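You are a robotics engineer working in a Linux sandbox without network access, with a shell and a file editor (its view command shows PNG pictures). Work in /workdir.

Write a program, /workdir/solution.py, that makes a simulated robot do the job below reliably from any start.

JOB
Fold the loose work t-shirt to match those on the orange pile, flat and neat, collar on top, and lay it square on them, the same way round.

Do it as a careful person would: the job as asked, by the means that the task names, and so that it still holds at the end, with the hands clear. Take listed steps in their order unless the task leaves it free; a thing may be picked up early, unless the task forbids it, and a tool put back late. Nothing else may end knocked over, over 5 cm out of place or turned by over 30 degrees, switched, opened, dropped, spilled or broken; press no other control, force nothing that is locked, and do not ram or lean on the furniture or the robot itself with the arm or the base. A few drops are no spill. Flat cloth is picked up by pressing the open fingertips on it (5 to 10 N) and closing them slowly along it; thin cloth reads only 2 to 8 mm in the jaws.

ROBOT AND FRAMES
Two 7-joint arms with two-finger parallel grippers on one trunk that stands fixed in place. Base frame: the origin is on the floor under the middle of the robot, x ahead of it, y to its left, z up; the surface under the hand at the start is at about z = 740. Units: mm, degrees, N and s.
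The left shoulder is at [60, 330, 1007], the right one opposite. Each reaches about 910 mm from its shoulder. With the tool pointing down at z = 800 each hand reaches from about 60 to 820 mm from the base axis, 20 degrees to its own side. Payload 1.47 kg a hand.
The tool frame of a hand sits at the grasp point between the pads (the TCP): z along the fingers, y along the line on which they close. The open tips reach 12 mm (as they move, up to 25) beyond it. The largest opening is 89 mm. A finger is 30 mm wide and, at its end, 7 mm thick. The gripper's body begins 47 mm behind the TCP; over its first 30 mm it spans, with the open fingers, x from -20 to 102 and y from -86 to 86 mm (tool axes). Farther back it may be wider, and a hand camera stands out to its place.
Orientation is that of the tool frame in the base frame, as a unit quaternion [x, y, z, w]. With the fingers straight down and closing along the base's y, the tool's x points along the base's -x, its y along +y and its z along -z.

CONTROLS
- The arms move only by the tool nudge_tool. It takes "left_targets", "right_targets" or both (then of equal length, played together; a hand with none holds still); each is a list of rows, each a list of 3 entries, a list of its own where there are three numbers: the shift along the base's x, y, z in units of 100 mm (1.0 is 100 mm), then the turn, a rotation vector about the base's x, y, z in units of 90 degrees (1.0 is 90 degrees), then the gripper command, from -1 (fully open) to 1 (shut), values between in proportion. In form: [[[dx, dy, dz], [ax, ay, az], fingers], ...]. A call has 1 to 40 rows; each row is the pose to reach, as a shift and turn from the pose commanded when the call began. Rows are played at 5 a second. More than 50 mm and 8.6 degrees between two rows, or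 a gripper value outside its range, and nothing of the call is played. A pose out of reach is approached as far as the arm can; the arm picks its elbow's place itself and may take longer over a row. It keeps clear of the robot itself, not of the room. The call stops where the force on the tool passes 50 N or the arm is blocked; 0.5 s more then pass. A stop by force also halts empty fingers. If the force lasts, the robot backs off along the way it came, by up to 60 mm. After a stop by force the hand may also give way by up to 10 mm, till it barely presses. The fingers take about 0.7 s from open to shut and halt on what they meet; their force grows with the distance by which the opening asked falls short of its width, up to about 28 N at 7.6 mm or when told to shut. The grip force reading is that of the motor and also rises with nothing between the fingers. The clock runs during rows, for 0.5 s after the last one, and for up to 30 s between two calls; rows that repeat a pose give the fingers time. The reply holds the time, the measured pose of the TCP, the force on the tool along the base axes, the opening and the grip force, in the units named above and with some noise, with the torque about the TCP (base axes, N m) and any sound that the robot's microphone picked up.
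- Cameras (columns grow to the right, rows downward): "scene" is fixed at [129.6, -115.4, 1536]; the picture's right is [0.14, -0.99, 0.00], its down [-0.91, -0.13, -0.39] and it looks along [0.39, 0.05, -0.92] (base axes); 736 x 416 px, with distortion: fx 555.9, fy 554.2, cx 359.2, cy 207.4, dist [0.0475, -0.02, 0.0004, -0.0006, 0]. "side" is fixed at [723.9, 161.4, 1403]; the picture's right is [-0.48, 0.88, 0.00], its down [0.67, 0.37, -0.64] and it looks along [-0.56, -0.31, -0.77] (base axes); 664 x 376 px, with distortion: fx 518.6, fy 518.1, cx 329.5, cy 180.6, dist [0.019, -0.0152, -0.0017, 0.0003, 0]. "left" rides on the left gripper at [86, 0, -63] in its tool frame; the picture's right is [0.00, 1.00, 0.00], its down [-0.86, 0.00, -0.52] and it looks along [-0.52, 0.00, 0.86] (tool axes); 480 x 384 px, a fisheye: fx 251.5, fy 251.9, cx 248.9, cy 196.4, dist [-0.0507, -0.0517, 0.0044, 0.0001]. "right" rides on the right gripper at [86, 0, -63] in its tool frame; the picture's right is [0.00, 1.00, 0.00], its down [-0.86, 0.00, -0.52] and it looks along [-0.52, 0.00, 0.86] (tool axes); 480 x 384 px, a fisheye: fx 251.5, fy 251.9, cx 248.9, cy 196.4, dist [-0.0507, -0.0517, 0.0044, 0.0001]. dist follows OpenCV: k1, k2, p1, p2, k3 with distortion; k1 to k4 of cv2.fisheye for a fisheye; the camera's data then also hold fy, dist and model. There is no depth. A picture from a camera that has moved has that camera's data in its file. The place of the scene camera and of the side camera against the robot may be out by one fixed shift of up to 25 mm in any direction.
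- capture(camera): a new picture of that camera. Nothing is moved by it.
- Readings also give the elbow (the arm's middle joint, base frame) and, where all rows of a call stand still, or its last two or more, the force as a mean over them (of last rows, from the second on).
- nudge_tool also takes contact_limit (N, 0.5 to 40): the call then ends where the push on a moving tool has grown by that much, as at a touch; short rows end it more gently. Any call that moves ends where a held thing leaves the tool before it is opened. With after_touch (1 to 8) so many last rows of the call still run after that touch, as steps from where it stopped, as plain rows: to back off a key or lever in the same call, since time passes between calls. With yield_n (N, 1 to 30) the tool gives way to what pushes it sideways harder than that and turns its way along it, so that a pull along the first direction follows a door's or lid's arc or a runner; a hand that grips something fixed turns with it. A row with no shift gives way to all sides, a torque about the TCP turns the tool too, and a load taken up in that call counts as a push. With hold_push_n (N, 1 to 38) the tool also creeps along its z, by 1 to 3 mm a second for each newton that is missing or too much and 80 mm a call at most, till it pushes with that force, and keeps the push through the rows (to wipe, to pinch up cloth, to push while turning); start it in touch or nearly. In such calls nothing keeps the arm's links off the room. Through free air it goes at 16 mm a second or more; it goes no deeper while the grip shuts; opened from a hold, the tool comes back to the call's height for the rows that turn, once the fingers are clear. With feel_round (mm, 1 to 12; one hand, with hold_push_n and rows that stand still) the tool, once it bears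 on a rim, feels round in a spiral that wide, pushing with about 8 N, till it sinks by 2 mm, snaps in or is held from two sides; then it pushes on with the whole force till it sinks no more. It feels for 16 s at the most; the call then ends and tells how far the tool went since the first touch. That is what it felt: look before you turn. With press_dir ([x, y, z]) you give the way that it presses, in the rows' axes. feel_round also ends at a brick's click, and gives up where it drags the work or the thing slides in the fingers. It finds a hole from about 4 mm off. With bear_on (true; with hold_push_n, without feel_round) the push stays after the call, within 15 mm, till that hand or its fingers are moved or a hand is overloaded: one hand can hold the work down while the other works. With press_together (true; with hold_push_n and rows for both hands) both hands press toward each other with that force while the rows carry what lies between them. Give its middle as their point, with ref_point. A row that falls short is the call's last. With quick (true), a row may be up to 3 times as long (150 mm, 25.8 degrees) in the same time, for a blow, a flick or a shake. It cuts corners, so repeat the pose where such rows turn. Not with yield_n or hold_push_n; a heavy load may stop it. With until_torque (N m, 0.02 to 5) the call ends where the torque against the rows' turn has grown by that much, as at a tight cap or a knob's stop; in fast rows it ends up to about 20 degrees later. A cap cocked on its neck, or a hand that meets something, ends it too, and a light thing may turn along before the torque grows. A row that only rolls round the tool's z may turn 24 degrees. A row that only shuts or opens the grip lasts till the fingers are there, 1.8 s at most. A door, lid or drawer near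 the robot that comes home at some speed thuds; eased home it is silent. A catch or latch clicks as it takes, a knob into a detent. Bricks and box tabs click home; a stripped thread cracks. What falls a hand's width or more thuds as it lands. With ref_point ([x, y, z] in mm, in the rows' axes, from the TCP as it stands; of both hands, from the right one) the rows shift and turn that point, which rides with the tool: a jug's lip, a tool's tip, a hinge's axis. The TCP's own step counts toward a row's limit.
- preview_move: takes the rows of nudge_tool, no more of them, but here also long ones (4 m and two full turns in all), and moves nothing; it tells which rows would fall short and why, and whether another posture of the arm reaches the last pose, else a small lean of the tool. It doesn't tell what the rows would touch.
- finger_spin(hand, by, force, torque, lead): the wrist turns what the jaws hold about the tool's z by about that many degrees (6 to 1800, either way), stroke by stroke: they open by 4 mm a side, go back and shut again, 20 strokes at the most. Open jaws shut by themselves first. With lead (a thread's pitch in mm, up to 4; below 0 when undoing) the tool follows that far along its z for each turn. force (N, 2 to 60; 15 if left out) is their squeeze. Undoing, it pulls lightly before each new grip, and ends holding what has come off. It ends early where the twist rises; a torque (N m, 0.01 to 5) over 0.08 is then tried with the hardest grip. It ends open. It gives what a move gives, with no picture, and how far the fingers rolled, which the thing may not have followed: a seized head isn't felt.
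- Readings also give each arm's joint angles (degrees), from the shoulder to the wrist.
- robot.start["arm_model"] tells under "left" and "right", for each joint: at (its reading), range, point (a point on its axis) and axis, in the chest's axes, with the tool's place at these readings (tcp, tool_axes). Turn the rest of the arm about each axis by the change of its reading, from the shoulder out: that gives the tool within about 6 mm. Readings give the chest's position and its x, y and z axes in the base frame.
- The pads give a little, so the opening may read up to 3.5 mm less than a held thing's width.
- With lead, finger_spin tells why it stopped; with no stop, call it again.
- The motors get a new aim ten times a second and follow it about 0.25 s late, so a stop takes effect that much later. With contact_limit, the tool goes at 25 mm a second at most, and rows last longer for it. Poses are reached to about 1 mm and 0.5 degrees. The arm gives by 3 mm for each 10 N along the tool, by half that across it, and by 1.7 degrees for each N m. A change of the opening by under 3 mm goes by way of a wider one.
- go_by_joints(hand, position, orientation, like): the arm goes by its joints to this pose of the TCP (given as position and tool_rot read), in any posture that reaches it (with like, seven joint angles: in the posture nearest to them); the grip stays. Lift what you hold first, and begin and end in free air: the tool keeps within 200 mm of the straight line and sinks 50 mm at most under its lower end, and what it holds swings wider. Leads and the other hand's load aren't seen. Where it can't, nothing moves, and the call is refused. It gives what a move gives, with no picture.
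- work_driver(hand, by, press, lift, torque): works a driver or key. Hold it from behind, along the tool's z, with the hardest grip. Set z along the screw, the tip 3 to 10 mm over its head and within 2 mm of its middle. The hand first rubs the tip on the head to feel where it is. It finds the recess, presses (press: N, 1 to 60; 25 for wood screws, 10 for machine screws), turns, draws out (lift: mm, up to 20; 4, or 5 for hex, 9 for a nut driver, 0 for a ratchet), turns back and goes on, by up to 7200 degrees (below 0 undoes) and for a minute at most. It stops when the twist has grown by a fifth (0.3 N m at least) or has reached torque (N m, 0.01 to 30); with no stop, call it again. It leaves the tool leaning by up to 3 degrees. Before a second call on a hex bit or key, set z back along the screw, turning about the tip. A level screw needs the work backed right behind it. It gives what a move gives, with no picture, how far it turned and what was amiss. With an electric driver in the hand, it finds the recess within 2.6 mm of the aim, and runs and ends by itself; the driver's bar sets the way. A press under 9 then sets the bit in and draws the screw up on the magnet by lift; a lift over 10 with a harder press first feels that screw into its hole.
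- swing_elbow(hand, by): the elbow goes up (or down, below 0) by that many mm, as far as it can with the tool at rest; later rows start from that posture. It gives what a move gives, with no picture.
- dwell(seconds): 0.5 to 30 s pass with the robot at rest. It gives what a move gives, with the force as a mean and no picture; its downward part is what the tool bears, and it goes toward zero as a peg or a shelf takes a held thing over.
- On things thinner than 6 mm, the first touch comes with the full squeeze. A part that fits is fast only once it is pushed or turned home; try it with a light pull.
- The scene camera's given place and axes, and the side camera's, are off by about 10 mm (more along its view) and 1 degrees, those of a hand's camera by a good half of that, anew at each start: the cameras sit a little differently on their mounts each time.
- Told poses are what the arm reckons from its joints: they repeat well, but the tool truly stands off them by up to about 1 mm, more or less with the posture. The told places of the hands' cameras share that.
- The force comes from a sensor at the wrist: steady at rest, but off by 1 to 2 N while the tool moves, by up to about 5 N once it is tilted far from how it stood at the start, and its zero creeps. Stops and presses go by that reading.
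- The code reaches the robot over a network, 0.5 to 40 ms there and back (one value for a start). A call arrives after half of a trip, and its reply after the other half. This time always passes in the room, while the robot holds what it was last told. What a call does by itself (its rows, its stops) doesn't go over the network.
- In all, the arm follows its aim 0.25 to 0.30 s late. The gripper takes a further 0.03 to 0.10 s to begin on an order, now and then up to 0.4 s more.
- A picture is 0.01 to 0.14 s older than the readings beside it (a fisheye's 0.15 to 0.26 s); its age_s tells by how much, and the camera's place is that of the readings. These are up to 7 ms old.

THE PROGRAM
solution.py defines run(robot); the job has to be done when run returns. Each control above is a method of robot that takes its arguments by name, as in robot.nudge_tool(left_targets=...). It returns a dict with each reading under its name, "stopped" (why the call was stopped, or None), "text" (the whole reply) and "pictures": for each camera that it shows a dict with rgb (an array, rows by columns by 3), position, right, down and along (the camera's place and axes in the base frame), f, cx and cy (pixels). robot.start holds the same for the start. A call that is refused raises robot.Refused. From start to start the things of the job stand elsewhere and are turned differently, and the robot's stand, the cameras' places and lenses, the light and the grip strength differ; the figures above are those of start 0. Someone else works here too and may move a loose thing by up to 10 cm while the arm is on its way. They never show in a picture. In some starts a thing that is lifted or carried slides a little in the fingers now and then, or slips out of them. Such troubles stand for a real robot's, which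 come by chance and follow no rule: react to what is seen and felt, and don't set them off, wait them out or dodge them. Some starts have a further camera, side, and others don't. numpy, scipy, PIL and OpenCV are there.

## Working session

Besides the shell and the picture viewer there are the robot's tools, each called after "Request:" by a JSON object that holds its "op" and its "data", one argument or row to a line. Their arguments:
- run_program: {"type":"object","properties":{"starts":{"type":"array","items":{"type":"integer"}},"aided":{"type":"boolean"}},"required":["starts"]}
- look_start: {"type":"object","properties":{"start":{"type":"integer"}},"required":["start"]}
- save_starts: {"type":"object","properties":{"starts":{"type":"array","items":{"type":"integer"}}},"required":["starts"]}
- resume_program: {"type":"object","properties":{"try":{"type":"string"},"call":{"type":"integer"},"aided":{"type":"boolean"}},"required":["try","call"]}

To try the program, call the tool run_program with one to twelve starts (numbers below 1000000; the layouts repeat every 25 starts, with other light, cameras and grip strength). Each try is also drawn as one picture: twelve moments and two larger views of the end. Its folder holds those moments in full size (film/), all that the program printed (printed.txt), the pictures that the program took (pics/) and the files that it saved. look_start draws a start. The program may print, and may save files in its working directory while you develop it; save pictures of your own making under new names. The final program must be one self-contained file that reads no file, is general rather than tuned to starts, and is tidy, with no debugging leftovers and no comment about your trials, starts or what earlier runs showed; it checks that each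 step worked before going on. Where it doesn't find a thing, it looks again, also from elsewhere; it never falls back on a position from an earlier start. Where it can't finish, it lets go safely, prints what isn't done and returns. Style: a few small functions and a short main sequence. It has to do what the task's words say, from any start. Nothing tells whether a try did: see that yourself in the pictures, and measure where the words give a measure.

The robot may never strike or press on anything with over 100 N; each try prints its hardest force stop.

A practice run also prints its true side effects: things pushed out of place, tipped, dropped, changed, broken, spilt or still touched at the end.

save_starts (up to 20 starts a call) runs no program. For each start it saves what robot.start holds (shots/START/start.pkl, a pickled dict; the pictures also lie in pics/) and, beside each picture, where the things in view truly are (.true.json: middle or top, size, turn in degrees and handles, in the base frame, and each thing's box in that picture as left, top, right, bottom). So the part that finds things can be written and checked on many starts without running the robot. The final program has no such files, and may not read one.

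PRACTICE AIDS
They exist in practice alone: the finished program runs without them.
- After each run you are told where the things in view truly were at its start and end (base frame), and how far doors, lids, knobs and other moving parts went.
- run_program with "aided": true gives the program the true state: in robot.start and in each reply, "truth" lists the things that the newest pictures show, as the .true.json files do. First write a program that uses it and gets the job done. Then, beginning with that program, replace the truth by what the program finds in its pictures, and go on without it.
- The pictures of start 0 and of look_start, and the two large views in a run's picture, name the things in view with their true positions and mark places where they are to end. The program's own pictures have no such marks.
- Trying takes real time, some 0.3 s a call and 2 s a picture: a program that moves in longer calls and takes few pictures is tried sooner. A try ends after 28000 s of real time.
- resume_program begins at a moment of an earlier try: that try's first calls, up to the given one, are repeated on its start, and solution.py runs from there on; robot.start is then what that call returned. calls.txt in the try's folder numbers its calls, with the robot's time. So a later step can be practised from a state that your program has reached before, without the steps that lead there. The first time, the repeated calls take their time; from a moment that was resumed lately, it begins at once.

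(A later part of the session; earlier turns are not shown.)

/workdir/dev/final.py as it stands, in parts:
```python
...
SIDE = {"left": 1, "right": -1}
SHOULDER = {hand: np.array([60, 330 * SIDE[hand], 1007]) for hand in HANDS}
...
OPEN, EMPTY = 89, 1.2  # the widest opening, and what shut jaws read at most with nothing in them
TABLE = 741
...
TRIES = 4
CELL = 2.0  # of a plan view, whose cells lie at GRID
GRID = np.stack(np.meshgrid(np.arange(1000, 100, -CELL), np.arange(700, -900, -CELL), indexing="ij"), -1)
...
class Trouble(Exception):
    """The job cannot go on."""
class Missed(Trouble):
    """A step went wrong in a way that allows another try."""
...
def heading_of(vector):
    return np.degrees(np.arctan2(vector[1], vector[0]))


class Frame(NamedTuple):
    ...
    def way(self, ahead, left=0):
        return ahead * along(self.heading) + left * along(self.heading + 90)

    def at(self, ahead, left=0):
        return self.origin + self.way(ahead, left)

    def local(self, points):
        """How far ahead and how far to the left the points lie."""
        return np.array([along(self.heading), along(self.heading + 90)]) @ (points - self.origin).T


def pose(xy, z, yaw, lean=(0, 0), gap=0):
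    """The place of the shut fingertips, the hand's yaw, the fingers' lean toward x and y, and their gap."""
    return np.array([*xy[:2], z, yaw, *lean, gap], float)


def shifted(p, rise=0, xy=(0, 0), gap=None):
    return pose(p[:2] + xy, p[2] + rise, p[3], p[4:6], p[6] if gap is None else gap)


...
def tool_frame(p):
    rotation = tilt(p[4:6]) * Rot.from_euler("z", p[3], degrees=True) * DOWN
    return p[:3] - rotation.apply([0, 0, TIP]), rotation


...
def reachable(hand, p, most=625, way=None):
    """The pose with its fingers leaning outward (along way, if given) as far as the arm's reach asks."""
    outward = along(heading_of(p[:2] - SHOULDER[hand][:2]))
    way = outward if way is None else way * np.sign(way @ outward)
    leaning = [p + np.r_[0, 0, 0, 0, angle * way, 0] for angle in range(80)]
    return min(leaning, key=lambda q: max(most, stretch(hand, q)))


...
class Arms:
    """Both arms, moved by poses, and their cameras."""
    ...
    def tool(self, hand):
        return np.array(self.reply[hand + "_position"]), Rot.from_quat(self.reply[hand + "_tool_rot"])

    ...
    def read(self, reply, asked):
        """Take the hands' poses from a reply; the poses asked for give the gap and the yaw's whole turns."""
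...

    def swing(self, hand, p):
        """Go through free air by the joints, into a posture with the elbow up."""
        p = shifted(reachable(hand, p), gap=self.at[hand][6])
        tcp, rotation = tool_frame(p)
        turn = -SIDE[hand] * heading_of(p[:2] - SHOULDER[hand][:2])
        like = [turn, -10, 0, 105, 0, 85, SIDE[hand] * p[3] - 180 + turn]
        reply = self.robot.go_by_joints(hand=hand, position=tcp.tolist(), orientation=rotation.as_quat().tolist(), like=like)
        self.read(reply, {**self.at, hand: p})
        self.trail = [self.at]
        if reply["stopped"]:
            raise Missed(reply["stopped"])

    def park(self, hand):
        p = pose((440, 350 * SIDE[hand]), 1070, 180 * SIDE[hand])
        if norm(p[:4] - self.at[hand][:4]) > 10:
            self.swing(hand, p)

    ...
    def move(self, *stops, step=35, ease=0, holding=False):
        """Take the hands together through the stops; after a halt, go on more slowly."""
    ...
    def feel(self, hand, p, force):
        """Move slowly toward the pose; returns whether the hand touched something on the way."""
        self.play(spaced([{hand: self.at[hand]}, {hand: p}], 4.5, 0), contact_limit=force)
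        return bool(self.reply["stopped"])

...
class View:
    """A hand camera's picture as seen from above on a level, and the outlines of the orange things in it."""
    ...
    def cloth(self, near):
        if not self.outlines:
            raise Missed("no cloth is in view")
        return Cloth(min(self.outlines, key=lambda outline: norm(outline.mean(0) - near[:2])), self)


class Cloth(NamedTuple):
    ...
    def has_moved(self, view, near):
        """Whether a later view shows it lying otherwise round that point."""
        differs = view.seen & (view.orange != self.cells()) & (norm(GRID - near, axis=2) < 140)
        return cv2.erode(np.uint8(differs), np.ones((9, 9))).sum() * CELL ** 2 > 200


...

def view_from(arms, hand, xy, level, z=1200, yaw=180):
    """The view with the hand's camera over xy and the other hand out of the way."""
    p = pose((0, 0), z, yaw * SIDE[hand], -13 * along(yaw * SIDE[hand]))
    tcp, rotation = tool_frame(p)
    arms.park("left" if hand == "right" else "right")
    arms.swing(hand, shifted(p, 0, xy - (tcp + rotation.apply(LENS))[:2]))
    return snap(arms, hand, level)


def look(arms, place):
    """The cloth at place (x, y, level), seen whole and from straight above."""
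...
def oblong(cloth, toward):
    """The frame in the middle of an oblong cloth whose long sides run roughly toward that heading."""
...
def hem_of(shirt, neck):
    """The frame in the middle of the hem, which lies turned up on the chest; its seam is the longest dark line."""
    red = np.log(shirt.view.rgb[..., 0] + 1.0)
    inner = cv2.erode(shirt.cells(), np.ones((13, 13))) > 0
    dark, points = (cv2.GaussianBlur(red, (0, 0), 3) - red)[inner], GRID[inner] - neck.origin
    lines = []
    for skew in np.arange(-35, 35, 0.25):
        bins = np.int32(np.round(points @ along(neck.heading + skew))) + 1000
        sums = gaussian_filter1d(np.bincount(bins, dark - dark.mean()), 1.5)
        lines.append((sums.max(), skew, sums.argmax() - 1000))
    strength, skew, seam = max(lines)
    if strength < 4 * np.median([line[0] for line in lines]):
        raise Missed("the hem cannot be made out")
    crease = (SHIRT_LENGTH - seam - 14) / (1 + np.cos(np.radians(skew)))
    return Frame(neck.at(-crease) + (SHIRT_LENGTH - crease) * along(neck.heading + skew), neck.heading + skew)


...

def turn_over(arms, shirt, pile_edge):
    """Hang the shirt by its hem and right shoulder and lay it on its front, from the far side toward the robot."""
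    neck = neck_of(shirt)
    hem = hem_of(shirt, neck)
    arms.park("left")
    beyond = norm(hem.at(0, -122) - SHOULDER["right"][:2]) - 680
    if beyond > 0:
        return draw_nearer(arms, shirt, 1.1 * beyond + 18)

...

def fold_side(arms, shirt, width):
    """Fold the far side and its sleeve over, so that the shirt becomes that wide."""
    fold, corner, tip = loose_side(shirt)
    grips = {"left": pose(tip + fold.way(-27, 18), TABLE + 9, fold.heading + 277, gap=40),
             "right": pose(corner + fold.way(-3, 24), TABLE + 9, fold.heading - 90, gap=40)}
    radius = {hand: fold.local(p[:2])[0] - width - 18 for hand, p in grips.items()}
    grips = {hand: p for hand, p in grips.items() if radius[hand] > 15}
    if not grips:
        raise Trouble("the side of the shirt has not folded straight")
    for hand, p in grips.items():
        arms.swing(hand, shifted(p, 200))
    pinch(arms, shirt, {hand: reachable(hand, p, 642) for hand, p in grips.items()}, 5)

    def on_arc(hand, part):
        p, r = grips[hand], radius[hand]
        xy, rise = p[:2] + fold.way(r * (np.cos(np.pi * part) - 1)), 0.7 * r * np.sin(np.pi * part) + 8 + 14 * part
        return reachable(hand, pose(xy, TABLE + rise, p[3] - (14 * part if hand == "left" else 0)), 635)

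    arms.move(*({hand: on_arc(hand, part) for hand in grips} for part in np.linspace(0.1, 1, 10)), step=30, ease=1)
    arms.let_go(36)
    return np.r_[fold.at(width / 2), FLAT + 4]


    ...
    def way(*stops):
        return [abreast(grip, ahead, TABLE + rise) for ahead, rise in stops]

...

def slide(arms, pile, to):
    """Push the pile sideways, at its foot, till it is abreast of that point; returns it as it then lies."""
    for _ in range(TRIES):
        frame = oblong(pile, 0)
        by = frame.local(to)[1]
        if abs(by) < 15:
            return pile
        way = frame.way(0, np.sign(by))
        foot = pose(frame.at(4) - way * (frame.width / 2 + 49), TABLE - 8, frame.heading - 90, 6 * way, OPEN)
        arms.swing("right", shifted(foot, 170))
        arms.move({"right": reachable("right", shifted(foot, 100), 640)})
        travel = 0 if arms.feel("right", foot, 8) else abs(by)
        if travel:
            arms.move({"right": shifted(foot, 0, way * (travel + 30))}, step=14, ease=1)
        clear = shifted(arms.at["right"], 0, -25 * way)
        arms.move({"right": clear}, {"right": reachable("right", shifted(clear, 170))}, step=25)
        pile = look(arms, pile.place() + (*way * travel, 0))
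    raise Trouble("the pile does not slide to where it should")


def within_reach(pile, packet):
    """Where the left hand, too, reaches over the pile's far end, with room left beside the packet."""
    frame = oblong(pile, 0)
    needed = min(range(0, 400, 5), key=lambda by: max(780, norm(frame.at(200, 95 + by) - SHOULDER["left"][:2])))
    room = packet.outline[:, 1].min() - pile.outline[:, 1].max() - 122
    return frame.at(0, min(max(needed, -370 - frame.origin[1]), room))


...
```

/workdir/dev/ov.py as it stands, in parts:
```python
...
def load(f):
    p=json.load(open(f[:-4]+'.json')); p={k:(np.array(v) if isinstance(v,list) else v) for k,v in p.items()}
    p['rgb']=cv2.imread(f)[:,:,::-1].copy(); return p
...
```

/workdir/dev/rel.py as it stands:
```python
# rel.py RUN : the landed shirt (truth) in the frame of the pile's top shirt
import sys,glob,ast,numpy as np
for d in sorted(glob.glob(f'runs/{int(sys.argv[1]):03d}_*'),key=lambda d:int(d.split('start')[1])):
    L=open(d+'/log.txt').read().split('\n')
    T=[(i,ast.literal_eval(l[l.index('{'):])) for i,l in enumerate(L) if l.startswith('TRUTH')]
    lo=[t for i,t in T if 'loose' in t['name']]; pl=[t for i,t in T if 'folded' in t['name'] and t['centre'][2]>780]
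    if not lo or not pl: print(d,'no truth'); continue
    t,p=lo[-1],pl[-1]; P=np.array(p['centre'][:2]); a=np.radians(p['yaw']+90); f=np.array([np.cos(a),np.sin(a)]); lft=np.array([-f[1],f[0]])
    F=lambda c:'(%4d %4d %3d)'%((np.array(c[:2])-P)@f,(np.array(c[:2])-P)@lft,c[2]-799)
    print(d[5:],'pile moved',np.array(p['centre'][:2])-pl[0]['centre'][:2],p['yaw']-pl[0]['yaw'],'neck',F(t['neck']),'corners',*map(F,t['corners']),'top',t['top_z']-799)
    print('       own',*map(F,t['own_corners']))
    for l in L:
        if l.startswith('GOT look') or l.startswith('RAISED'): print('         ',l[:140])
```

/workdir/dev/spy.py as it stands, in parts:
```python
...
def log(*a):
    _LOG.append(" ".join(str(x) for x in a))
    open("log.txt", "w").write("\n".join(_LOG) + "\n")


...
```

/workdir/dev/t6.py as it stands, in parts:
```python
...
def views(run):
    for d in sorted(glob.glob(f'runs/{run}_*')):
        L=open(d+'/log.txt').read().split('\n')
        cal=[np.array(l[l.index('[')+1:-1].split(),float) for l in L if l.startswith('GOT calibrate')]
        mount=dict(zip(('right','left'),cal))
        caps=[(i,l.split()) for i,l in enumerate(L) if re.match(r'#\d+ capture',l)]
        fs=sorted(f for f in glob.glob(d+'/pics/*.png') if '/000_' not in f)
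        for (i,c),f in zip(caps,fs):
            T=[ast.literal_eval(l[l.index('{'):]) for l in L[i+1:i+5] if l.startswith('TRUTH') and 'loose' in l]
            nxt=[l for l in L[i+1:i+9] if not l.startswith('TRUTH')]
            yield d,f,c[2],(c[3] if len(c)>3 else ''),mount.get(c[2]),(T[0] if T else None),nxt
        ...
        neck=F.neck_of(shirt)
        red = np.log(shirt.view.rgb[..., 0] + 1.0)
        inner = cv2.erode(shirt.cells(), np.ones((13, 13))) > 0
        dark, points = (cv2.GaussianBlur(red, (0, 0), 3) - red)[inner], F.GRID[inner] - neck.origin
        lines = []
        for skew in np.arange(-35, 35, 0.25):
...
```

```bash
cd /workdir; python3 - <<'E'
s=open('dev/final.py').read()
s=s.replace('''    red = np.log(shirt.view.rgb[..., 0] + 1.0)
    inner = cv2.erode(shirt.cells(), np.ones((13, 13))) > 0
    dark, points = (cv2.GaussianBlur(red, (0, 0), 3) - red)[inner], GRID[inner] - neck.origin
''','''    light, offsets = np.log(shirt.view.rgb[..., 1] + 1.0), GRID - neck.origin
    chest = (cv2.erode(shirt.cells(), np.ones((13, 13))) > 0) & (offsets @ neck.way(1) > -250) & (offsets @ neck.way(0, 1) < 160)
    dark, points = (cv2.GaussianBlur(light, (0, 0), 3) - light)[chest], offsets[chest]
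''')
s=s.replace("if strength < 4 * np.median","if strength < 3 * np.median")
s=s.replace('''        differs = view.seen & (view.orange != self.cells()) & (norm(GRID - near, axis=2) < 140)
        return cv2.erode(np.uint8(differs), np.ones((9, 9))).sum() * CELL ** 2 > 200
''','''        around = view.seen & (cv2.dilate(self.cells(), np.ones((37, 37))) > 0) & (norm(GRID - near, axis=2) < 140)
        return cv2.erode(np.uint8(around & (view.orange != self.cells())), np.ones((9, 9))).sum() * CELL ** 2 > 200
''')
open('dev/final.py','w').write(s)
E
cat > dev/t8.py <<'E'
import sys; sys.path.insert(0,'dev')
from t6 import *
for run in sys.argv[1:]:
    last=None; out={}
    for d,f,hand,where,mount,t,nxt in views(run):
        if where.endswith('view_from') and 'calib' not in where and 'find' not in where and t and not where.startswith(('slide','measure')):
            got=[l for l in nxt if l.startswith('GOT look')]
            if got:
                pl=np.array(got[0][got[0].index('[')+1:got[0].index(']')].split(),float)
                if pl[2]<780: last=F.View(load(f),mount,pl[2]).cloth(pl)
        if where.endswith('pinch'):
            p=load(f); v=F.View(p,mount,last.view.level)
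            L=open(d+'/log.txt').read().split('\n')
            eye=p['position']; ax=np.array([p['right'],p['down'],p['along']])
            z=ax.T@np.array([0,0.52,0.86]); x=ax.T@np.array([0,-0.86,-0.52]); z=-0.52*ax[1]+0.86*ax[2]; x=-0.86*ax[1]-0.52*ax[2]
            near=(eye-86*x+(63+25)*z)[:2]
            cells=last.cells(); around=v.seen&(cv2.dilate(cells,np.ones((37,37)))>0)&(np.linalg.norm(F.GRID-near,axis=2)<140)
            dif=np.uint8(around&(v.orange!=cells))
            k=max([k for k in range(1,20) if cv2.erode(dif,np.ones((k,k))).sum()*4>200]+[0])
            r,g,b=np.moveaxis(cv2.GaussianBlur(v.rgb,(3,3),0).astype(float),2,0); idx=(r-b-8)/(r+b+1)
            ins=cv2.erode(np.uint8(around&(cells>0)),np.ones((9,9)))>0
            lo=cv2.dilate(idx,np.ones((9,9)))[ins].min() if ins.any() else -1
            out.setdefault(d,[]).append('%s%d/%.2f'%(where[:8].replace('turn_ove','T').replace('fold_sid','S').replace('fold_up/','U').replace('lay_on/g','L'),k,lo))
    for d,o in out.items(): print(d[5:],*o)
E
python3 dev/t8.py 032 029
```

```text
032_start103 T1/0.51 T3/0.51 S2/0.48 S1/0.52 U2/0.52 U2/0.52 L2/0.44 L1/0.55
032_start105 T2/0.51 T0/0.51 T2/0.48 S1/0.47 S1/0.53 U1/0.49 U2/0.54 L1/0.47 L0/0.51
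032_start106 T1/0.51 T0/0.51 T3/0.55 S1/0.56 S1/0.53 U1/0.55 U1/0.55 U1/0.55 U1/0.56
032_start107 T1/0.49 T1/0.49 T3/0.51 S1/0.51 S1/0.51 U1/0.50 U2/0.50 L0/0.46 L2/0.49
032_start109 T1/0.49 T1/0.51 T2/0.49 S1/0.50 S1/0.51 U1/0.46 U3/0.48 L1/0.49 L2/0.55
032_start110 T0/0.50 T3/0.52 S1/0.53 S1/0.53 U1/0.49 U2/0.55 L2/0.47 L1/0.56
032_start111 T1/0.51
032_start112 T1/0.55 T2/0.55 S1/0.55 S0/0.56 U1/0.55 U2/0.57 L3/0.50 L2/0.56
032_start114 T1/0.51 T0/0.51 T3/0.52 S1/0.53 S1/0.53 U1/0.53 U3/0.49 L3/0.50 L1/0.48
032_start116 T1/0.53 T4/0.53 S1/0.54 S1/0.55 U1/0.53 U2/0.54 L1/0.50 L1/0.55
032_start119 T1/0.51 T3/0.54 S1/0.53 S2/0.53 U0/0.54 U2/0.53 L1/0.45 L3/0.53
032_start123 T1/0.48 T1/0.48 T4/0.46 S1/0.47 S1/0.51 U1/0.47 U1/0.47 U1/0.47 U1/0.47
029_start100 T3/0.48 T3/0.51 S1/0.50 S1/0.53 U0/0.52 U1/0.54 L1/0.45 L1/0.54
029_start101 T1/0.49 T3/0.50 S1/0.50 S1/0.50 U1/0.44 U2/0.51 L1/0.48 L1/0.53
029_start122 T1/0.55 T4/0.55 S1/0.54 S1/0.57 U1/0.55 U2/0.53 L1/0.49 L1/0.59
029_start123 T2/0.51
```

```bash
cd /workdir; python3 - <<'E'
s=open('dev/final.py').read()
a=s.index('def slide'); b=s.index('def within_reach')
s=s[:a]+'''def slide(arms, pile, to):
    """Push the pile sideways, at its foot, till it is abreast of that point; returns it as it then lies."""
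    for _ in range(TRIES):
        frame, place = oblong(pile, 0), pile.place()
        aside = frame.local(to)[1]
        if abs(aside) < 15:
            return pile
        way = frame.way(0, np.sign(aside))
        foot = pose(frame.at(4) - way * (frame.width / 2 + 49), TABLE - 8, frame.heading - 90, 6 * way, OPEN)
        arms.swing("right", shifted(foot, 170))
        arms.move({"right": reachable("right", shifted(foot, 100), 640)})
        if not arms.feel("right", foot, 8):
            arms.move({"right": shifted(foot, 0, to - frame.origin + 30 * way)}, step=14, ease=1)
            place[:2] = to
        clear = shifted(arms.at["right"], 0, -25 * way)
        arms.move({"right": clear}, {"right": reachable("right", shifted(clear, 170))}, step=25)
        pile = look(arms, place)
    raise Trouble("the pile does not slide to where it should")


'''+s[b:]
open('dev/final.py','w').write(s)
E
cat dev/final.py dev/spy.py > solution.py; python3 -c "import solution"
```

```text
(no output)
```

Request:
{"op": "run_program", "data": {
  "starts": [123,106,111,102,104,108,113,115,117,118,120,121],
  "aided": true
}}

```text
start 123: the program ran to its end; ended at 293 s after 153 calls; force stops 0; side effects: none; picture: runs/033_start123/film.png
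truly, at the start (base frame, mm): loose work t-shirt middle [530.0, 119.0, 744.0], its own corners (two of the hem, then the upper outer ends) [[550.0, 432.0, 747.0], [717.0, -32.0, 746.0], [608.0, -261.0, 741.0], [607.0, 463.0, 741.0]], the middle of its top edge [739.0, 102.0, 742.0], 64% lying open; folded orange t-shirt middle [529.0, -457.0, 789.0], turned -96.0 degrees
truly, at the end (base frame, mm): loose work t-shirt middle [515.0, -454.0, 812.0], its own corners (two of the hem, then the upper outer ends) [[669.0, -372.0, 806.0], [653.0, -503.0, 809.0], [594.0, -411.0, 813.0], [588.0, -507.0, 819.0]], the middle of its top edge [702.0, -461.0, 800.0], 29% lying open; folded orange t-shirt middle [535.0, -452.0, 789.0], turned -94.0 degrees
Done: the shirt lies folded on the pile.

start 106: the program ran to its end; ended at 291 s after 153 calls; force stops 0; side effects: none; picture: runs/033_start106/film.png
truly, at the start (base frame, mm): loose work t-shirt middle [465.0, 151.0, 744.0], its own corners (two of the hem, then the upper outer ends) [[439.0, 464.0, 747.0], [671.0, 28.0, 746.0], [596.0, -213.0, 741.0], [492.0, 503.0, 741.0]], the middle of its top edge [674.0, 164.0, 742.0], 64% lying open
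truly, at the end (base frame, mm): loose work t-shirt middle [499.0, -463.0, 811.0], its own corners (two of the hem, then the upper outer ends) [[652.0, -378.0, 804.0], [645.0, -550.0, 812.0], [562.0, -407.0, 820.0], [561.0, -502.0, 819.0]], the middle of its top edge [684.0, -459.0, 800.0], 29% lying open; folded orange t-shirt middle [519.0, -463.0, 789.0], turned -91.0 degrees
Done: the shirt lies folded on the pile.

start 111: the program ran to its end; ended at 296 s after 153 calls; force stops 0; side effects: none; picture: runs/033_start111/film.png
truly, at the start (base frame, mm): loose work t-shirt middle [520.0, 122.0, 744.0], its own corners (two of the hem, then the upper outer ends) [[524.0, 436.0, 747.0], [715.0, -19.0, 746.0], [618.0, -253.0, 741.0], [579.0, 470.0, 741.0]], the middle of its top edge [730.0, 116.0, 742.0], 64% lying open; folded orange t-shirt middle [544.0, -494.0, 789.0], turned -96.0 degrees
truly, at the end (base frame, mm): loose work t-shirt middle [538.0, -487.0, 812.0], its own corners (two of the hem, then the upper outer ends) [[684.0, -402.0, 804.0], [691.0, -561.0, 810.0], [609.0, -441.0, 815.0], [607.0, -540.0, 817.0]], the middle of its top edge [723.0, -485.0, 800.0], 29% lying open; folded orange t-shirt middle [557.0, -487.0, 789.0], turned -92.0 degrees
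Done: the shirt lies folded on the pile.

start 102: the program ran to its end; ended at 183 s after 97 calls; force stops 0; side effects: none; picture: runs/033_start102/film.png
truly, at the start (base frame, mm): loose work t-shirt middle [451.0, 65.0, 744.0], its own corners (two of the hem, then the upper outer ends) [[474.0, 378.0, 747.0], [637.0, -88.0, 746.0], [526.0, -315.0, 741.0], [531.0, 409.0, 741.0]], the middle of its top edge [660.0, 46.0, 742.0], 64% lying open
truly, at the end (base frame, mm): loose work t-shirt middle [421.0, 149.0, 752.0], its own corners (two of the hem, then the upper outer ends) [[501.0, 324.0, 748.0], [351.0, 317.0, 763.0], [488.0, 196.0, 746.0], [364.0, 181.0, 760.0]], the middle of its top edge [426.0, 327.0, 742.0], 28% lying open
Not done: the shirt does not lie folded and square on the pile; it found no way there; nothing moved

start 104: the program ran to its end; ended at 278 s after 138 calls; force stops 0; side effects: none; picture: runs/033_start104/film.png
truly, at the start (base frame, mm): loose work t-shirt middle [478.0, 41.0, 744.0], its own corners (two of the hem, then the upper outer ends) [[474.0, 355.0, 747.0], [676.0, -96.0, 746.0], [584.0, -332.0, 741.0], [529.0, 390.0, 741.0]], the middle of its top edge [687.0, 39.0, 742.0], 64% lying open
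truly, at the end (base frame, mm): loose work t-shirt middle [442.0, -599.0, 813.0], its own corners (two of the hem, then the upper outer ends) [[601.0, -515.0, 804.0], [575.0, -677.0, 815.0], [518.0, -559.0, 811.0], [512.0, -613.0, 816.0]], the middle of its top edge [630.0, -615.0, 800.0], 28% lying open; folded orange t-shirt middle [463.0, -597.0, 789.0], turned -96.0 degrees
Done: the shirt lies folded on the pile.

start 108: the program ran to its end; ended at 268 s after 138 calls; force stops 0; side effects: none; picture: runs/033_start108/film.png
truly, at the start (base frame, mm): loose work t-shirt middle [496.0, 30.0, 744.0], its own corners (two of the hem, then the upper outer ends) [[505.0, 343.0, 747.0], [689.0, -115.0, 746.0], [588.0, -347.0, 741.0], [561.0, 376.0, 741.0]], the middle of its top edge [706.0, 20.0, 742.0], 64% lying open
truly, at the end (base frame, mm): loose work t-shirt middle [438.0, -573.0, 813.0], its own corners (two of the hem, then the upper outer ends) [[577.0, -460.0, 805.0], [590.0, -626.0, 804.0], [517.0, -545.0, 814.0], [498.0, -601.0, 807.0]], the middle of its top edge [621.0, -537.0, 800.0], 29% lying open; folded orange t-shirt middle [459.0, -566.0, 789.0], turned -82.0 degrees
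Done: the shirt lies folded on the pile.

start 113: the program ran to its end; ended at 275 s after 138 calls; force stops 0; side effects: none; picture: runs/033_start113/film.png
truly, at the start (base frame, mm): loose work t-shirt middle [461.0, 23.0, 744.0], its own corners (two of the hem, then the upper outer ends) [[485.0, 336.0, 747.0], [646.0, -131.0, 746.0], [535.0, -357.0, 741.0], [542.0, 366.0, 741.0]], the middle of its top edge [670.0, 3.0, 742.0], 64% lying open
truly, at the end (base frame, mm): loose work t-shirt middle [399.0, -597.0, 813.0], its own corners (two of the hem, then the upper outer ends) [[560.0, -509.0, 801.0], [538.0, -675.0, 804.0], [477.0, -553.0, 823.0], [446.0, -631.0, 812.0]], the middle of its top edge [584.0, -608.0, 800.0], 29% lying open; folded orange t-shirt middle [424.0, -593.0, 789.0], turned -95.0 degrees
Done: the shirt lies folded on the pile.

start 115: the program ran to its end; ended at 275 s after 138 calls; force stops 0; side effects: none; picture: runs/033_start115/film.png
truly, at the start (base frame, mm): loose work t-shirt middle [451.0, 79.0, 744.0], its own corners (two of the hem, then the upper outer ends) [[437.0, 392.0, 747.0], [653.0, -52.0, 746.0], [570.0, -290.0, 741.0], [490.0, 429.0, 741.0]], the middle of its top edge [661.0, 84.0, 742.0], 64% lying open
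truly, at the end (base frame, mm): loose work t-shirt middle [396.0, -593.0, 813.0], its own corners (two of the hem, then the upper outer ends) [[533.0, -462.0, 804.0], [543.0, -673.0, 803.0], [460.0, -540.0, 813.0], [470.0, -620.0, 810.0]], the middle of its top edge [583.0, -565.0, 800.0], 30% lying open; folded orange t-shirt middle [420.0, -594.0, 789.0], turned -83.0 degrees
Done: the shirt lies folded on the pile.

start 117: the program ran to its end; ended at 274 s after 138 calls; force stops 0; side effects: none; picture: runs/033_start117/film.png
truly, at the start (base frame, mm): loose work t-shirt middle [459.0, 69.0, 744.0], its own corners (two of the hem, then the upper outer ends) [[480.0, 382.0, 747.0], [646.0, -83.0, 746.0], [536.0, -311.0, 741.0], [537.0, 413.0, 741.0]], the middle of its top edge [668.0, 51.0, 742.0], 64% lying open
truly, at the end (base frame, mm): loose work t-shirt middle [431.0, -588.0, 814.0], its own corners (two of the hem, then the upper outer ends) [[584.0, -483.0, 803.0], [561.0, -669.0, 807.0], [508.0, -550.0, 826.0], [493.0, -628.0, 827.0]], the middle of its top edge [618.0, -591.0, 800.0], 29% lying open; folded orange t-shirt middle [459.0, -590.0, 789.0], turned -92.0 degrees
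Done: the shirt lies folded on the pile.

start 118: the program ran to its end; ended at 279 s after 138 calls; force stops 0; side effects: none; picture: runs/033_start118/film.png
truly, at the start (base frame, mm): loose work t-shirt middle [450.0, 32.0, 744.0], its own corners (two of the hem, then the upper outer ends) [[495.0, 342.0, 746.0], [623.0, -135.0, 746.0], [496.0, -353.0, 741.0], [555.0, 368.0, 741.0]], the middle of its top edge [656.0, -3.0, 742.0], 64% lying open
truly, at the end (base frame, mm): loose work t-shirt middle [434.0, -587.0, 812.0], its own corners (two of the hem, then the upper outer ends) [[584.0, -498.0, 807.0], [595.0, -678.0, 808.0], [514.0, -546.0, 815.0], [502.0, -632.0, 806.0]], the middle of its top edge [617.0, -569.0, 800.0], 29% lying open; folded orange t-shirt middle [453.0, -578.0, 789.0], turned -88.0 degrees
Done: the shirt lies folded on the pile.

start 120: the program ran to its end; ended at 263 s after 138 calls; force stops 0; side effects: none; picture: runs/033_start120/film.png
truly, at the start (base frame, mm): loose work t-shirt middle [433.0, 116.0, 744.0], its own corners (two of the hem, then the upper outer ends) [[451.0, 429.0, 747.0], [621.0, -35.0, 746.0], [513.0, -263.0, 741.0], [508.0, 460.0, 741.0]], the middle of its top edge [642.0, 99.0, 742.0], 64% lying open
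truly, at the end (base frame, mm): loose work t-shirt middle [410.0, -520.0, 812.0], its own corners (two of the hem, then the upper outer ends) [[567.0, -473.0, 806.0], [548.0, -602.0, 809.0], [484.0, -470.0, 812.0], [465.0, -572.0, 825.0]], the middle of its top edge [596.0, -533.0, 800.0], 28% lying open; folded orange t-shirt middle [429.0, -518.0, 789.0], turned -95.0 degrees
Done: the shirt lies folded on the pile.

start 121: the program ran to its end; ended at 283 s after 138 calls; force stops 0; side effects: none; picture: runs/033_start121/film.png
truly, at the start (base frame, mm): loose work t-shirt middle [436.0, 57.0, 744.0], its own corners (two of the hem, then the upper outer ends) [[427.0, 371.0, 747.0], [637.0, -77.0, 746.0], [550.0, -314.0, 741.0], [481.0, 407.0, 741.0]], the middle of its top edge [646.0, 59.0, 742.0], 64% lying open
truly, at the end (base frame, mm): loose work t-shirt middle [399.0, -599.0, 813.0], its own corners (two of the hem, then the upper outer ends) [[550.0, -521.0, 806.0], [547.0, -666.0, 807.0], [469.0, -549.0, 817.0], [455.0, -656.0, 807.0]], the middle of its top edge [586.0, -589.0, 800.0], 28% lying open; folded orange t-shirt middle [421.0, -590.0, 789.0], turned -88.0 degrees
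Done: the shirt lies folded on the pile.
```

```bash
cd /workdir; python3 dev/rel.py 33 | grep -v "GOT look" | cut -c1-170; grep -c "STOP" runs/033*/log.txt | tr '\n' ' '; grep -h "SHORT" runs/03[23]*/log.txt | cut -c1-250 | head
```

```text
033_start102 pile moved [0. 0.] 0.0 neck (-172  872 -57) corners (-305  845 -55) (-269  525 -46) (  11  548 -40) ( -48  885 -55) top 221.0
       own ( -65  676 219) (-209  625 216) ( -90  751 -51) (-211  714 -32)
          RAISED look Refused('it found no way there; nothing moved')
033_start104 pile moved [3. 2.] 0.0 neck ( 167    0   1) corners (-169 -142  26) ( 156 -134   1) ( 161  123   7) (-172  121  22) top 39.0
       own ( 128   95   5) ( 119  -67  16) (  50   43  12) (  50  -10  17)
033_start106 pile moved [2. 7.] 1.0 neck ( 164    6   1) corners (-178  120  32) (-170 -139  24) ( 157 -130   3) ( 152  142  10) top 41.0
       own ( 131   87   5) ( 127  -84  13) (  42   56  21) (  42  -38  20)
033_start108 pile moved [3. 8.] 1.0 neck ( 164    6   1) corners (-169  127  30) (-169 -139  25) ( 152 -140   4) ( 149  141   3) top 42.0
       own ( 131   88   6) ( 121  -77   5) (  60   12  15) (  33  -40   8)
033_start111 pile moved [13.  7.] 4.0 neck ( 165    7   1) corners (-171  125  23) (-166 -143  30) ( 161 -127   3) ( 150  143  14) top 44.0
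       own ( 123   89   5) ( 136  -69  11) (  50   47  16) (  51  -51  18)
033_start113 pile moved [9. 6.] 2.0 neck ( 160    0   1) corners (-169 -146  22) ( 158 -137   2) ( 144  133  11) (-176  116  36) top 47.0
       own ( 128   95   2) ( 120  -71   5) (  49   44  24) (  25  -35  13)
033_start115 pile moved [10. 10.] 3.0 neck ( 165    8   1) corners (-178  128  21) (-175 -135  14) ( 150 -138   0) ( 150  145   5) top 41.0
       own ( 128  117   5) ( 112  -93   4) (  46   48  14) (  46  -31  11)
033_start117 pile moved [14.  6.] 4.0 neck ( 158    4   1) corners (-176  125  25) (-176 -137  11) ( 150 -130   5) ( 147  140   8) top 44.0
       own ( 121  111   4) ( 104  -75   8) (  47   41  27) (  35  -36  28)
033_start118 pile moved [4. 7.] 2.0 neck ( 164    3   1) corners (-178  111  24) (-165 -147  20) ( 154 -145   6) ( 146  138  11) top 46.0
       own ( 133   75   8) ( 138 -104   9) (  62   29  16) (  47  -55   7)
033_start120 pile moved [6. 3.] 3.0 neck ( 167    0   1) corners (-169 -138  19) ( 158 -134   6) ( 153  134   1) (-175  122  29) top 38.0
       own ( 133   56   7) ( 125  -73  10) (  50   52  13) (  40  -50  26)
033_start121 pile moved [4. 5.] 2.0 neck ( 164   -4   1) corners (-167  124  32) (-170 -148  25) ( 151 -141   1) ( 150  129   6) top 45.0
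       own ( 131   64   7) ( 123  -80   8) (  49   39  18) (  31  -67   8)
033_start123 pile moved [6. 5.] 2.0 neck ( 167    2   1) corners (-168 -141  21) ( 153 -146   3) ( 149  136   0) (-181  116  32) top 39.0
       own ( 128   89   7) ( 121  -42  10) (  55   45  14) (  56  -51  20)
runs/033_start102/log.txt:1 runs/033_start104/log.txt:1 runs/033_start106/log.txt:1 runs/033_start108/log.txt:1 runs/033_start111/log.txt:1 runs/033_start113/log.txt:1 runs/033_start115/log.txt:1 runs/033_start117/log.txt:1 runs/033_start118/log.txt:1 runs/033_start120/log.txt:1 runs/033_start121/log.txt:1 runs/033_start123/log.txt:1 
```

```bash
cd /workdir; grep -v TRUTH runs/033_start102/log.txt | tail -14 | cut -c1-330; tail -5 runs/033_start102/calls.txt; for s in 104 108; do grep -v TRUTH runs/033_start$s/log.txt | sed -n '/GOT fold_up/,+3p' | cut -c1-330; done; python3 - <<'E'
import pickle
s=pickle.load(open('/workdir/shots/0/start.pkl','rb'))
for h in ('left','right'):
    m=s['arm_model'][h]; print(h,[j['range'] for j in (m['joints'] if 'joints' in m else m)] if not isinstance(m,dict) or 'joints' in m else m)
E
```

```text
#86 nudge fold_up/grip_end/pinch t=162.6 wall=1479   | l p=[511, -240, 773] F=[-0.4, 0.2, 0.3] w=41.6 g=0.0 q=[58, 69, -6, 43, -9, 66, 58] | r p=[314, -231, 774] F=[-0.3, 0.1, 0.4] w=42.5 g=0.0 q=[-10, -16, 39, 170, 41, 22, -10]
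#87 nudge fold_up/grip_end/pinch t=165.4 wall=1529   | l p=[511, -221, 770] F=[-0.3, -0.5, 5.7] w=4.9 g=4.7 q=[57, 63, -5, 54, -9, 61, 58] | r p=[315, -208, 769] F=[0.2, -1.1, 6.0] w=4.3 g=5.2 q=[-10, -13, 43, 169, 39, 18, -4]
GOT pinch None
GOT grip_end frame [416.5, -212.3, -90.7, 693.9, 199.9]
#88 nudge fold_up t=168.8 wall=1584   | l p=[514, -224, 999] F=[0.1, 0.9, -0.1] w=4.0 g=2.9 q=[46, 41, 5, 57, 2, 68, 48] | r p=[312, -232, 1003] F=[-0.2, 0.1, -0.2] w=3.2 g=3.0 q=[-10, -54, 25, 150, 20, 75, 2]
#89 nudge fold_up t=172.3 wall=1641   | l p=[523, 96, 1026] F=[0.7, 0.1, -0.4] w=4.0 g=3.2 q=[26, 13, 0, 89, 3, 83, 24] | r p=[318, 98, 1026] F=[-0.2, 0.0, -0.1] w=3.2 g=3.3 q=[-39, -27, 86, 106, 23, 73, 43]
#91 capture left fold_up
#92 nudge fold_up t=176.5 wall=1717   | l p=[526, 299, 799] F=[0.9, -0.2, -0.3] w=4.0 g=3.4 q=[12, 19, -8, 122, 4, 47, 0] | r p=[319, 301, 799] F=[0.0, -0.2, 0.1] w=3.6 g=2.4 q=[-80, -65, 125, 67, 45, 67, 50]
#93 nudge fold_up t=177.8 wall=1741   | l p=[526, 298, 800] F=[0.9, -0.1, -0.1] w=43.9 g=0.0 q=[12, 19, -8, 122, 4, 47, 0] | r p=[319, 301, 800] F=[0.1, 0.0, -0.1] w=43.6 g=0.1 q=[-80, -65, 125, 67, 45, 67, 50]
#94 nudge fold_up t=179.4 wall=1767   | l p=[526, 299, 870] F=[0.7, 0.1, 0.0] w=43.9 g=0.0 q=[12, 12, -8, 118, 2, 57, 1] | r p=[320, 300, 869] F=[-0.3, 0.1, -0.1] w=43.6 g=0.1 q=[-80, -61, 122, 64, 43, 74, 51]
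#95 nudge fold_up t=182.6 wall=1773   | l p=[555, 299, 999] F=[0.7, 0.1, -0.3] w=88.7 g=0.1 q=[-42, 15, 51, 98, -11, 80, 11] | r p=[347, 299, 998] F=[-0.2, 0.0, 0.2] w=88.7 g=0.0 q=[-85, -53, 120, 54, 40, 82, 51]
GOT fold_up [420.9 161.1 755. ]
RAISED look Refused('it found no way there; nothing moved')
#97 nudge  t=183.4 wall=1776   | l p=[555, 299, 999] F=[0.7, 0.1, -0.1] w=88.7 g=0.1 q=[-42, 15, 51, 98, -11, 80, 11] | r p=[347, 299, 998] F=[-0.1, 0.1, 0.1] w=88.7 g=0.1 q=[-85, -53, 120, 54, 40, 82, 51]
92 176.5 s nudge_tool
93 177.8 s nudge_tool
94 179.4 s nudge_tool
95 182.6 s nudge_tool
96 183.4 s nudge_tool
GOT fold_up [411.8 156.8 755. ]
#96 go_by look/view_from t=187.1 wall=1742   | l p=[546, 286, 999] F=[-0.5, -0.1, -0.6] w=88.8 g=0.1 q=[-50, 16, 62, 100, -13, 80, 14] | r p=[440, -350, 1095] F=[-0.4, -0.1, 0.3] w=88.8 g=0.1 q=[-3, -19, 0, 115, 0, 84, -3]
#97 go_by look/view_from t=189.6 wall=1746   | l p=[342, 157, 1224] F=[0.2, 0.8, 0.3] w=88.8 g=0.0 q=[39, -30, -1, 105, -8, 94, 37] | r p=[440, -350, 1095] F=[-0.2, -0.2, 0.1] w=88.8 g=0.1 q=[-3, -19, 0, 115, 0, 84, -3]
#99 capture left look/view_from
GOT fold_up [419.6 150.3 755. ]
#96 go_by look/view_from t=182.0 wall=1702   | l p=[552, 288, 1000] F=[0.1, 0.2, 0.2] w=88.8 g=0.2 q=[-45, 16, 57, 98, -12, 81, 14] | r p=[440, -350, 1095] F=[0.2, 0.7, 0.2] w=88.8 g=0.1 q=[-3, -19, 0, 115, 0, 84, -3]
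#97 go_by look/view_from t=184.3 wall=1705   | l p=[350, 151, 1225] F=[0.1, -0.1, -0.1] w=88.8 g=0.1 q=[38, -28, 0, 103, -8, 94, 36] | r p=[440, -350, 1095] F=[0.1, 1.1, 0.0] w=88.8 g=0.0 q=[-3, -19, 0, 115, 0, 84, -3]
#99 capture left look/view_from
left {'at': [61.09, -23.31, -22.47, 119.62, -8.8, 82.21, -138.5], 'range': [[-175.0, 175.0], [-116.0, 118.0], [-175.0, 175.0], [-3.0, 181.0], [-175.0, 175.0], [-95.0, 178.0], [-175.0, 175.0]], 'point': [[60.0, 330.0, 0.0], [60.0, 330.0, 0.0], [4.0, 431.5, 269.1], [43.1, 402.2, 288.3], [312.9, 179.3, 317.6], [312.9, 179.3, 317.6], [369.8, 129.0, 220.6]], 'axis': [[0.0, 0.0, -1.0], [0.8754, 0.4835, 0.0], [0.1913, -0.3463, -0.9184], [0.6392, 0.754, -0.1512], [-0.7421, 0.6563, 0.136], [0.6625, 0.749, 0.0003], [0.0001, -0.0005, 1.0]], 'slides': [False, False, False, False, False, False, False], 'tcp': [369.8, 129.1, 70.8], 'tool_axes': [[-1.0, -0.0002, 0.0001], [-0.0002, 1.0, 0.0005], [-0.0001, 0.0005, -1.0]]}
right {'at': [82.25, -28.18, -47.22, 115.31, -20.41, 84.99, -139.5], 'range': [[-175.0, 175.0], [-116.0, 118.0], [-175.0, 175.0], [-3.0, 181.0], [-175.0, 175.0], [-95.0, 178.0], [-175.0, 175.0]], 'point': [[60.0, -330.0, 0.0], [60.0, -330.0, 0.0], [41.4, -467.1, 258.3], [83.8, -441.1, 275.1], [365.6, -236.0, 317.7], [365.6, -236.0, 317.7], [423.5, -186.7, 220.8]], 'axis': [[0.0, 0.0, 1.0], [-0.9909, 0.1348, 0.0], [-0.0636, -0.4679, 0.8815], [-0.5857, 0.7327, 0.3466], [0.7577, 0.6468, -0.0869], [-0.6493, 0.7605, -0.0009], [0.0009, -0.0004, -1.0]], 'slides': [False, False, False, False, False, False, False], 'tcp': [423.6, -186.8, 71.0], 'tool_axes': [[-1.0, 0.0002, -0.0009], [0.0002, 1.0, -0.0004], [0.0009, -0.0004, -1.0]]}
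```

```bash
cd /workdir; python3 - <<'E'
s=open('dev/final.py').read()
a=s.index('    def swing'); b=s.index('    def park')
s=s[:a]+'''    def swing(self, hand, p, tries=TRIES):
        """Go through free air by the joints, into a posture with the elbow up; if refused, begin in a straight line."""
        now = self.at[hand]
        p = shifted(reachable(hand, p), gap=now[6])
        tcp, rotation = tool_frame(p)
        turn = -SIDE[hand] * heading_of(p[:2] - SHOULDER[hand][:2])
        like = [turn, -10, 0, 105, 0, 85, SIDE[hand] * p[3] - 180 + turn]
        try:
            reply = self.robot.go_by_joints(hand=hand, position=tcp.tolist(), orientation=rotation.as_quat().tolist(), like=like)
        except self.robot.Refused as why:
            if not tries:
                raise Trouble(f"the {hand} arm cannot go on: {why}") from why
            self.move({hand: reachable(hand, shifted(now, max(0, p[2] - now[2]) / 2, (p - now)[:2] / 2))})
            return self.swing(hand, p, tries - 1)
        self.read(reply, {**self.at, hand: p})
        self.trail = [self.at]
        if reply["stopped"]:
            raise Missed(reply["stopped"])

'''+s[b:]
open('dev/final.py','w').write(s)
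E
grep "GOT calibrate" runs/033_start102/log.txt; cat > dev/x1.py <<'E'

def _run(robot):
    arms = Arms(robot)
    arms.at["left"][3] += 360 * (arms.at["left"][3] < 0)
    arms.at["right"][3] -= 360 * (arms.at["right"][3] > 0)
    log(arms.at)
    look(arms, np.array([420.9, 161.1, 755]))
E
cat dev/final.py dev/spy.py dev/x1.py > solution.py
```

```text
GOT calibrate [ 1.3 -0.8 -4.6  0.4  0.3  0.4]
GOT calibrate [ 5.   1.2 -2.  -0.2 -0.4 -0.2]
```

Request:
{"op": "resume_program", "data": {
  "try": "033_start102",
  "call": 95,
  "aided": true
}}

```text
start 102: the program ran to its end; ended at 191 s after 6 calls; force stops 0; side effects: none; picture: runs/034_start102/film.png
truly, at the start (base frame, mm): loose work t-shirt middle [451.0, 65.0, 744.0], its own corners (two of the hem, then the upper outer ends) [[474.0, 378.0, 747.0], [637.0, -88.0, 746.0], [526.0, -315.0, 741.0], [531.0, 409.0, 741.0]], the middle of its top edge [660.0, 46.0, 742.0], 64% lying open
truly, at the end (base frame, mm): loose work t-shirt middle [421.0, 149.0, 752.0], its own corners (two of the hem, then the upper outer ends) [[501.0, 324.0, 748.0], [351.0, 317.0, 763.0], [488.0, 196.0, 746.0], [364.0, 181.0, 760.0]], the middle of its top edge [426.0, 327.0, 742.0], 28% lying open; folded orange t-shirt middle [461.0, -570.0, 789.0], turned -99.0 degrees; folded orange t-shirt middle [469.0, -584.0, 769.0], turned -98.0 degrees; folded orange t-shirt middle [475.0, -576.0, 749.0], turned -101.0 degrees
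```

```bash
cd /workdir; grep -v TRUTH runs/034_start102/log.txt | cut -c1-330; python3 dev/ov.py "033_*" 4 1.05 813 170 750 -790 -300 right:-1
```

```text
{'left': array([552. , 299.3, 974.2, 179.4,  -7.3,   0.3,  89. ]), 'right': array([ 351. ,  301.3,  973.8, -180.7,    9.4,    5. ,   89. ])}
#2 nudge _run/look/view_from t=186.0 wall=1050   | l p=[555, 299, 999] F=[0.6, 0.1, -0.3] w=88.7 g=0.1 q=[-42, 15, 51, 98, -11, 80, 11] | r p=[392, -26, 1047] F=[-0.4, 0.2, 0.0] w=88.7 g=0.0 q=[-23, -28, 56, 120, 25, 66, 24]
#3 go_by _run/look/view_from t=188.1 wall=1052   | l p=[555, 299, 999] F=[0.5, 0.3, 0.0] w=88.7 g=0.0 q=[-42, 15, 51, 98, -11, 80, 11] | r p=[440, -350, 1095] F=[-0.5, 0.0, 0.1] w=88.7 g=0.0 q=[-3, -19, 0, 115, 0, 84, -3]
#4 go_by _run/look/view_from t=190.4 wall=1054   | l p=[351, 161, 1225] F=[-0.1, 0.9, 0.1] w=88.7 g=0.0 q=[38, -29, -1, 104, -8, 94, 35] | r p=[440, -350, 1095] F=[-0.1, 0.1, 0.0] w=88.7 g=0.0 q=[-3, -19, 0, 115, 0, 84, -3]
#6 capture left _run/look/view_from
GOT look cloth at [425. 165. 755.] frame [425.1, 165.8, -88.8, 353.3, 273.8]
```

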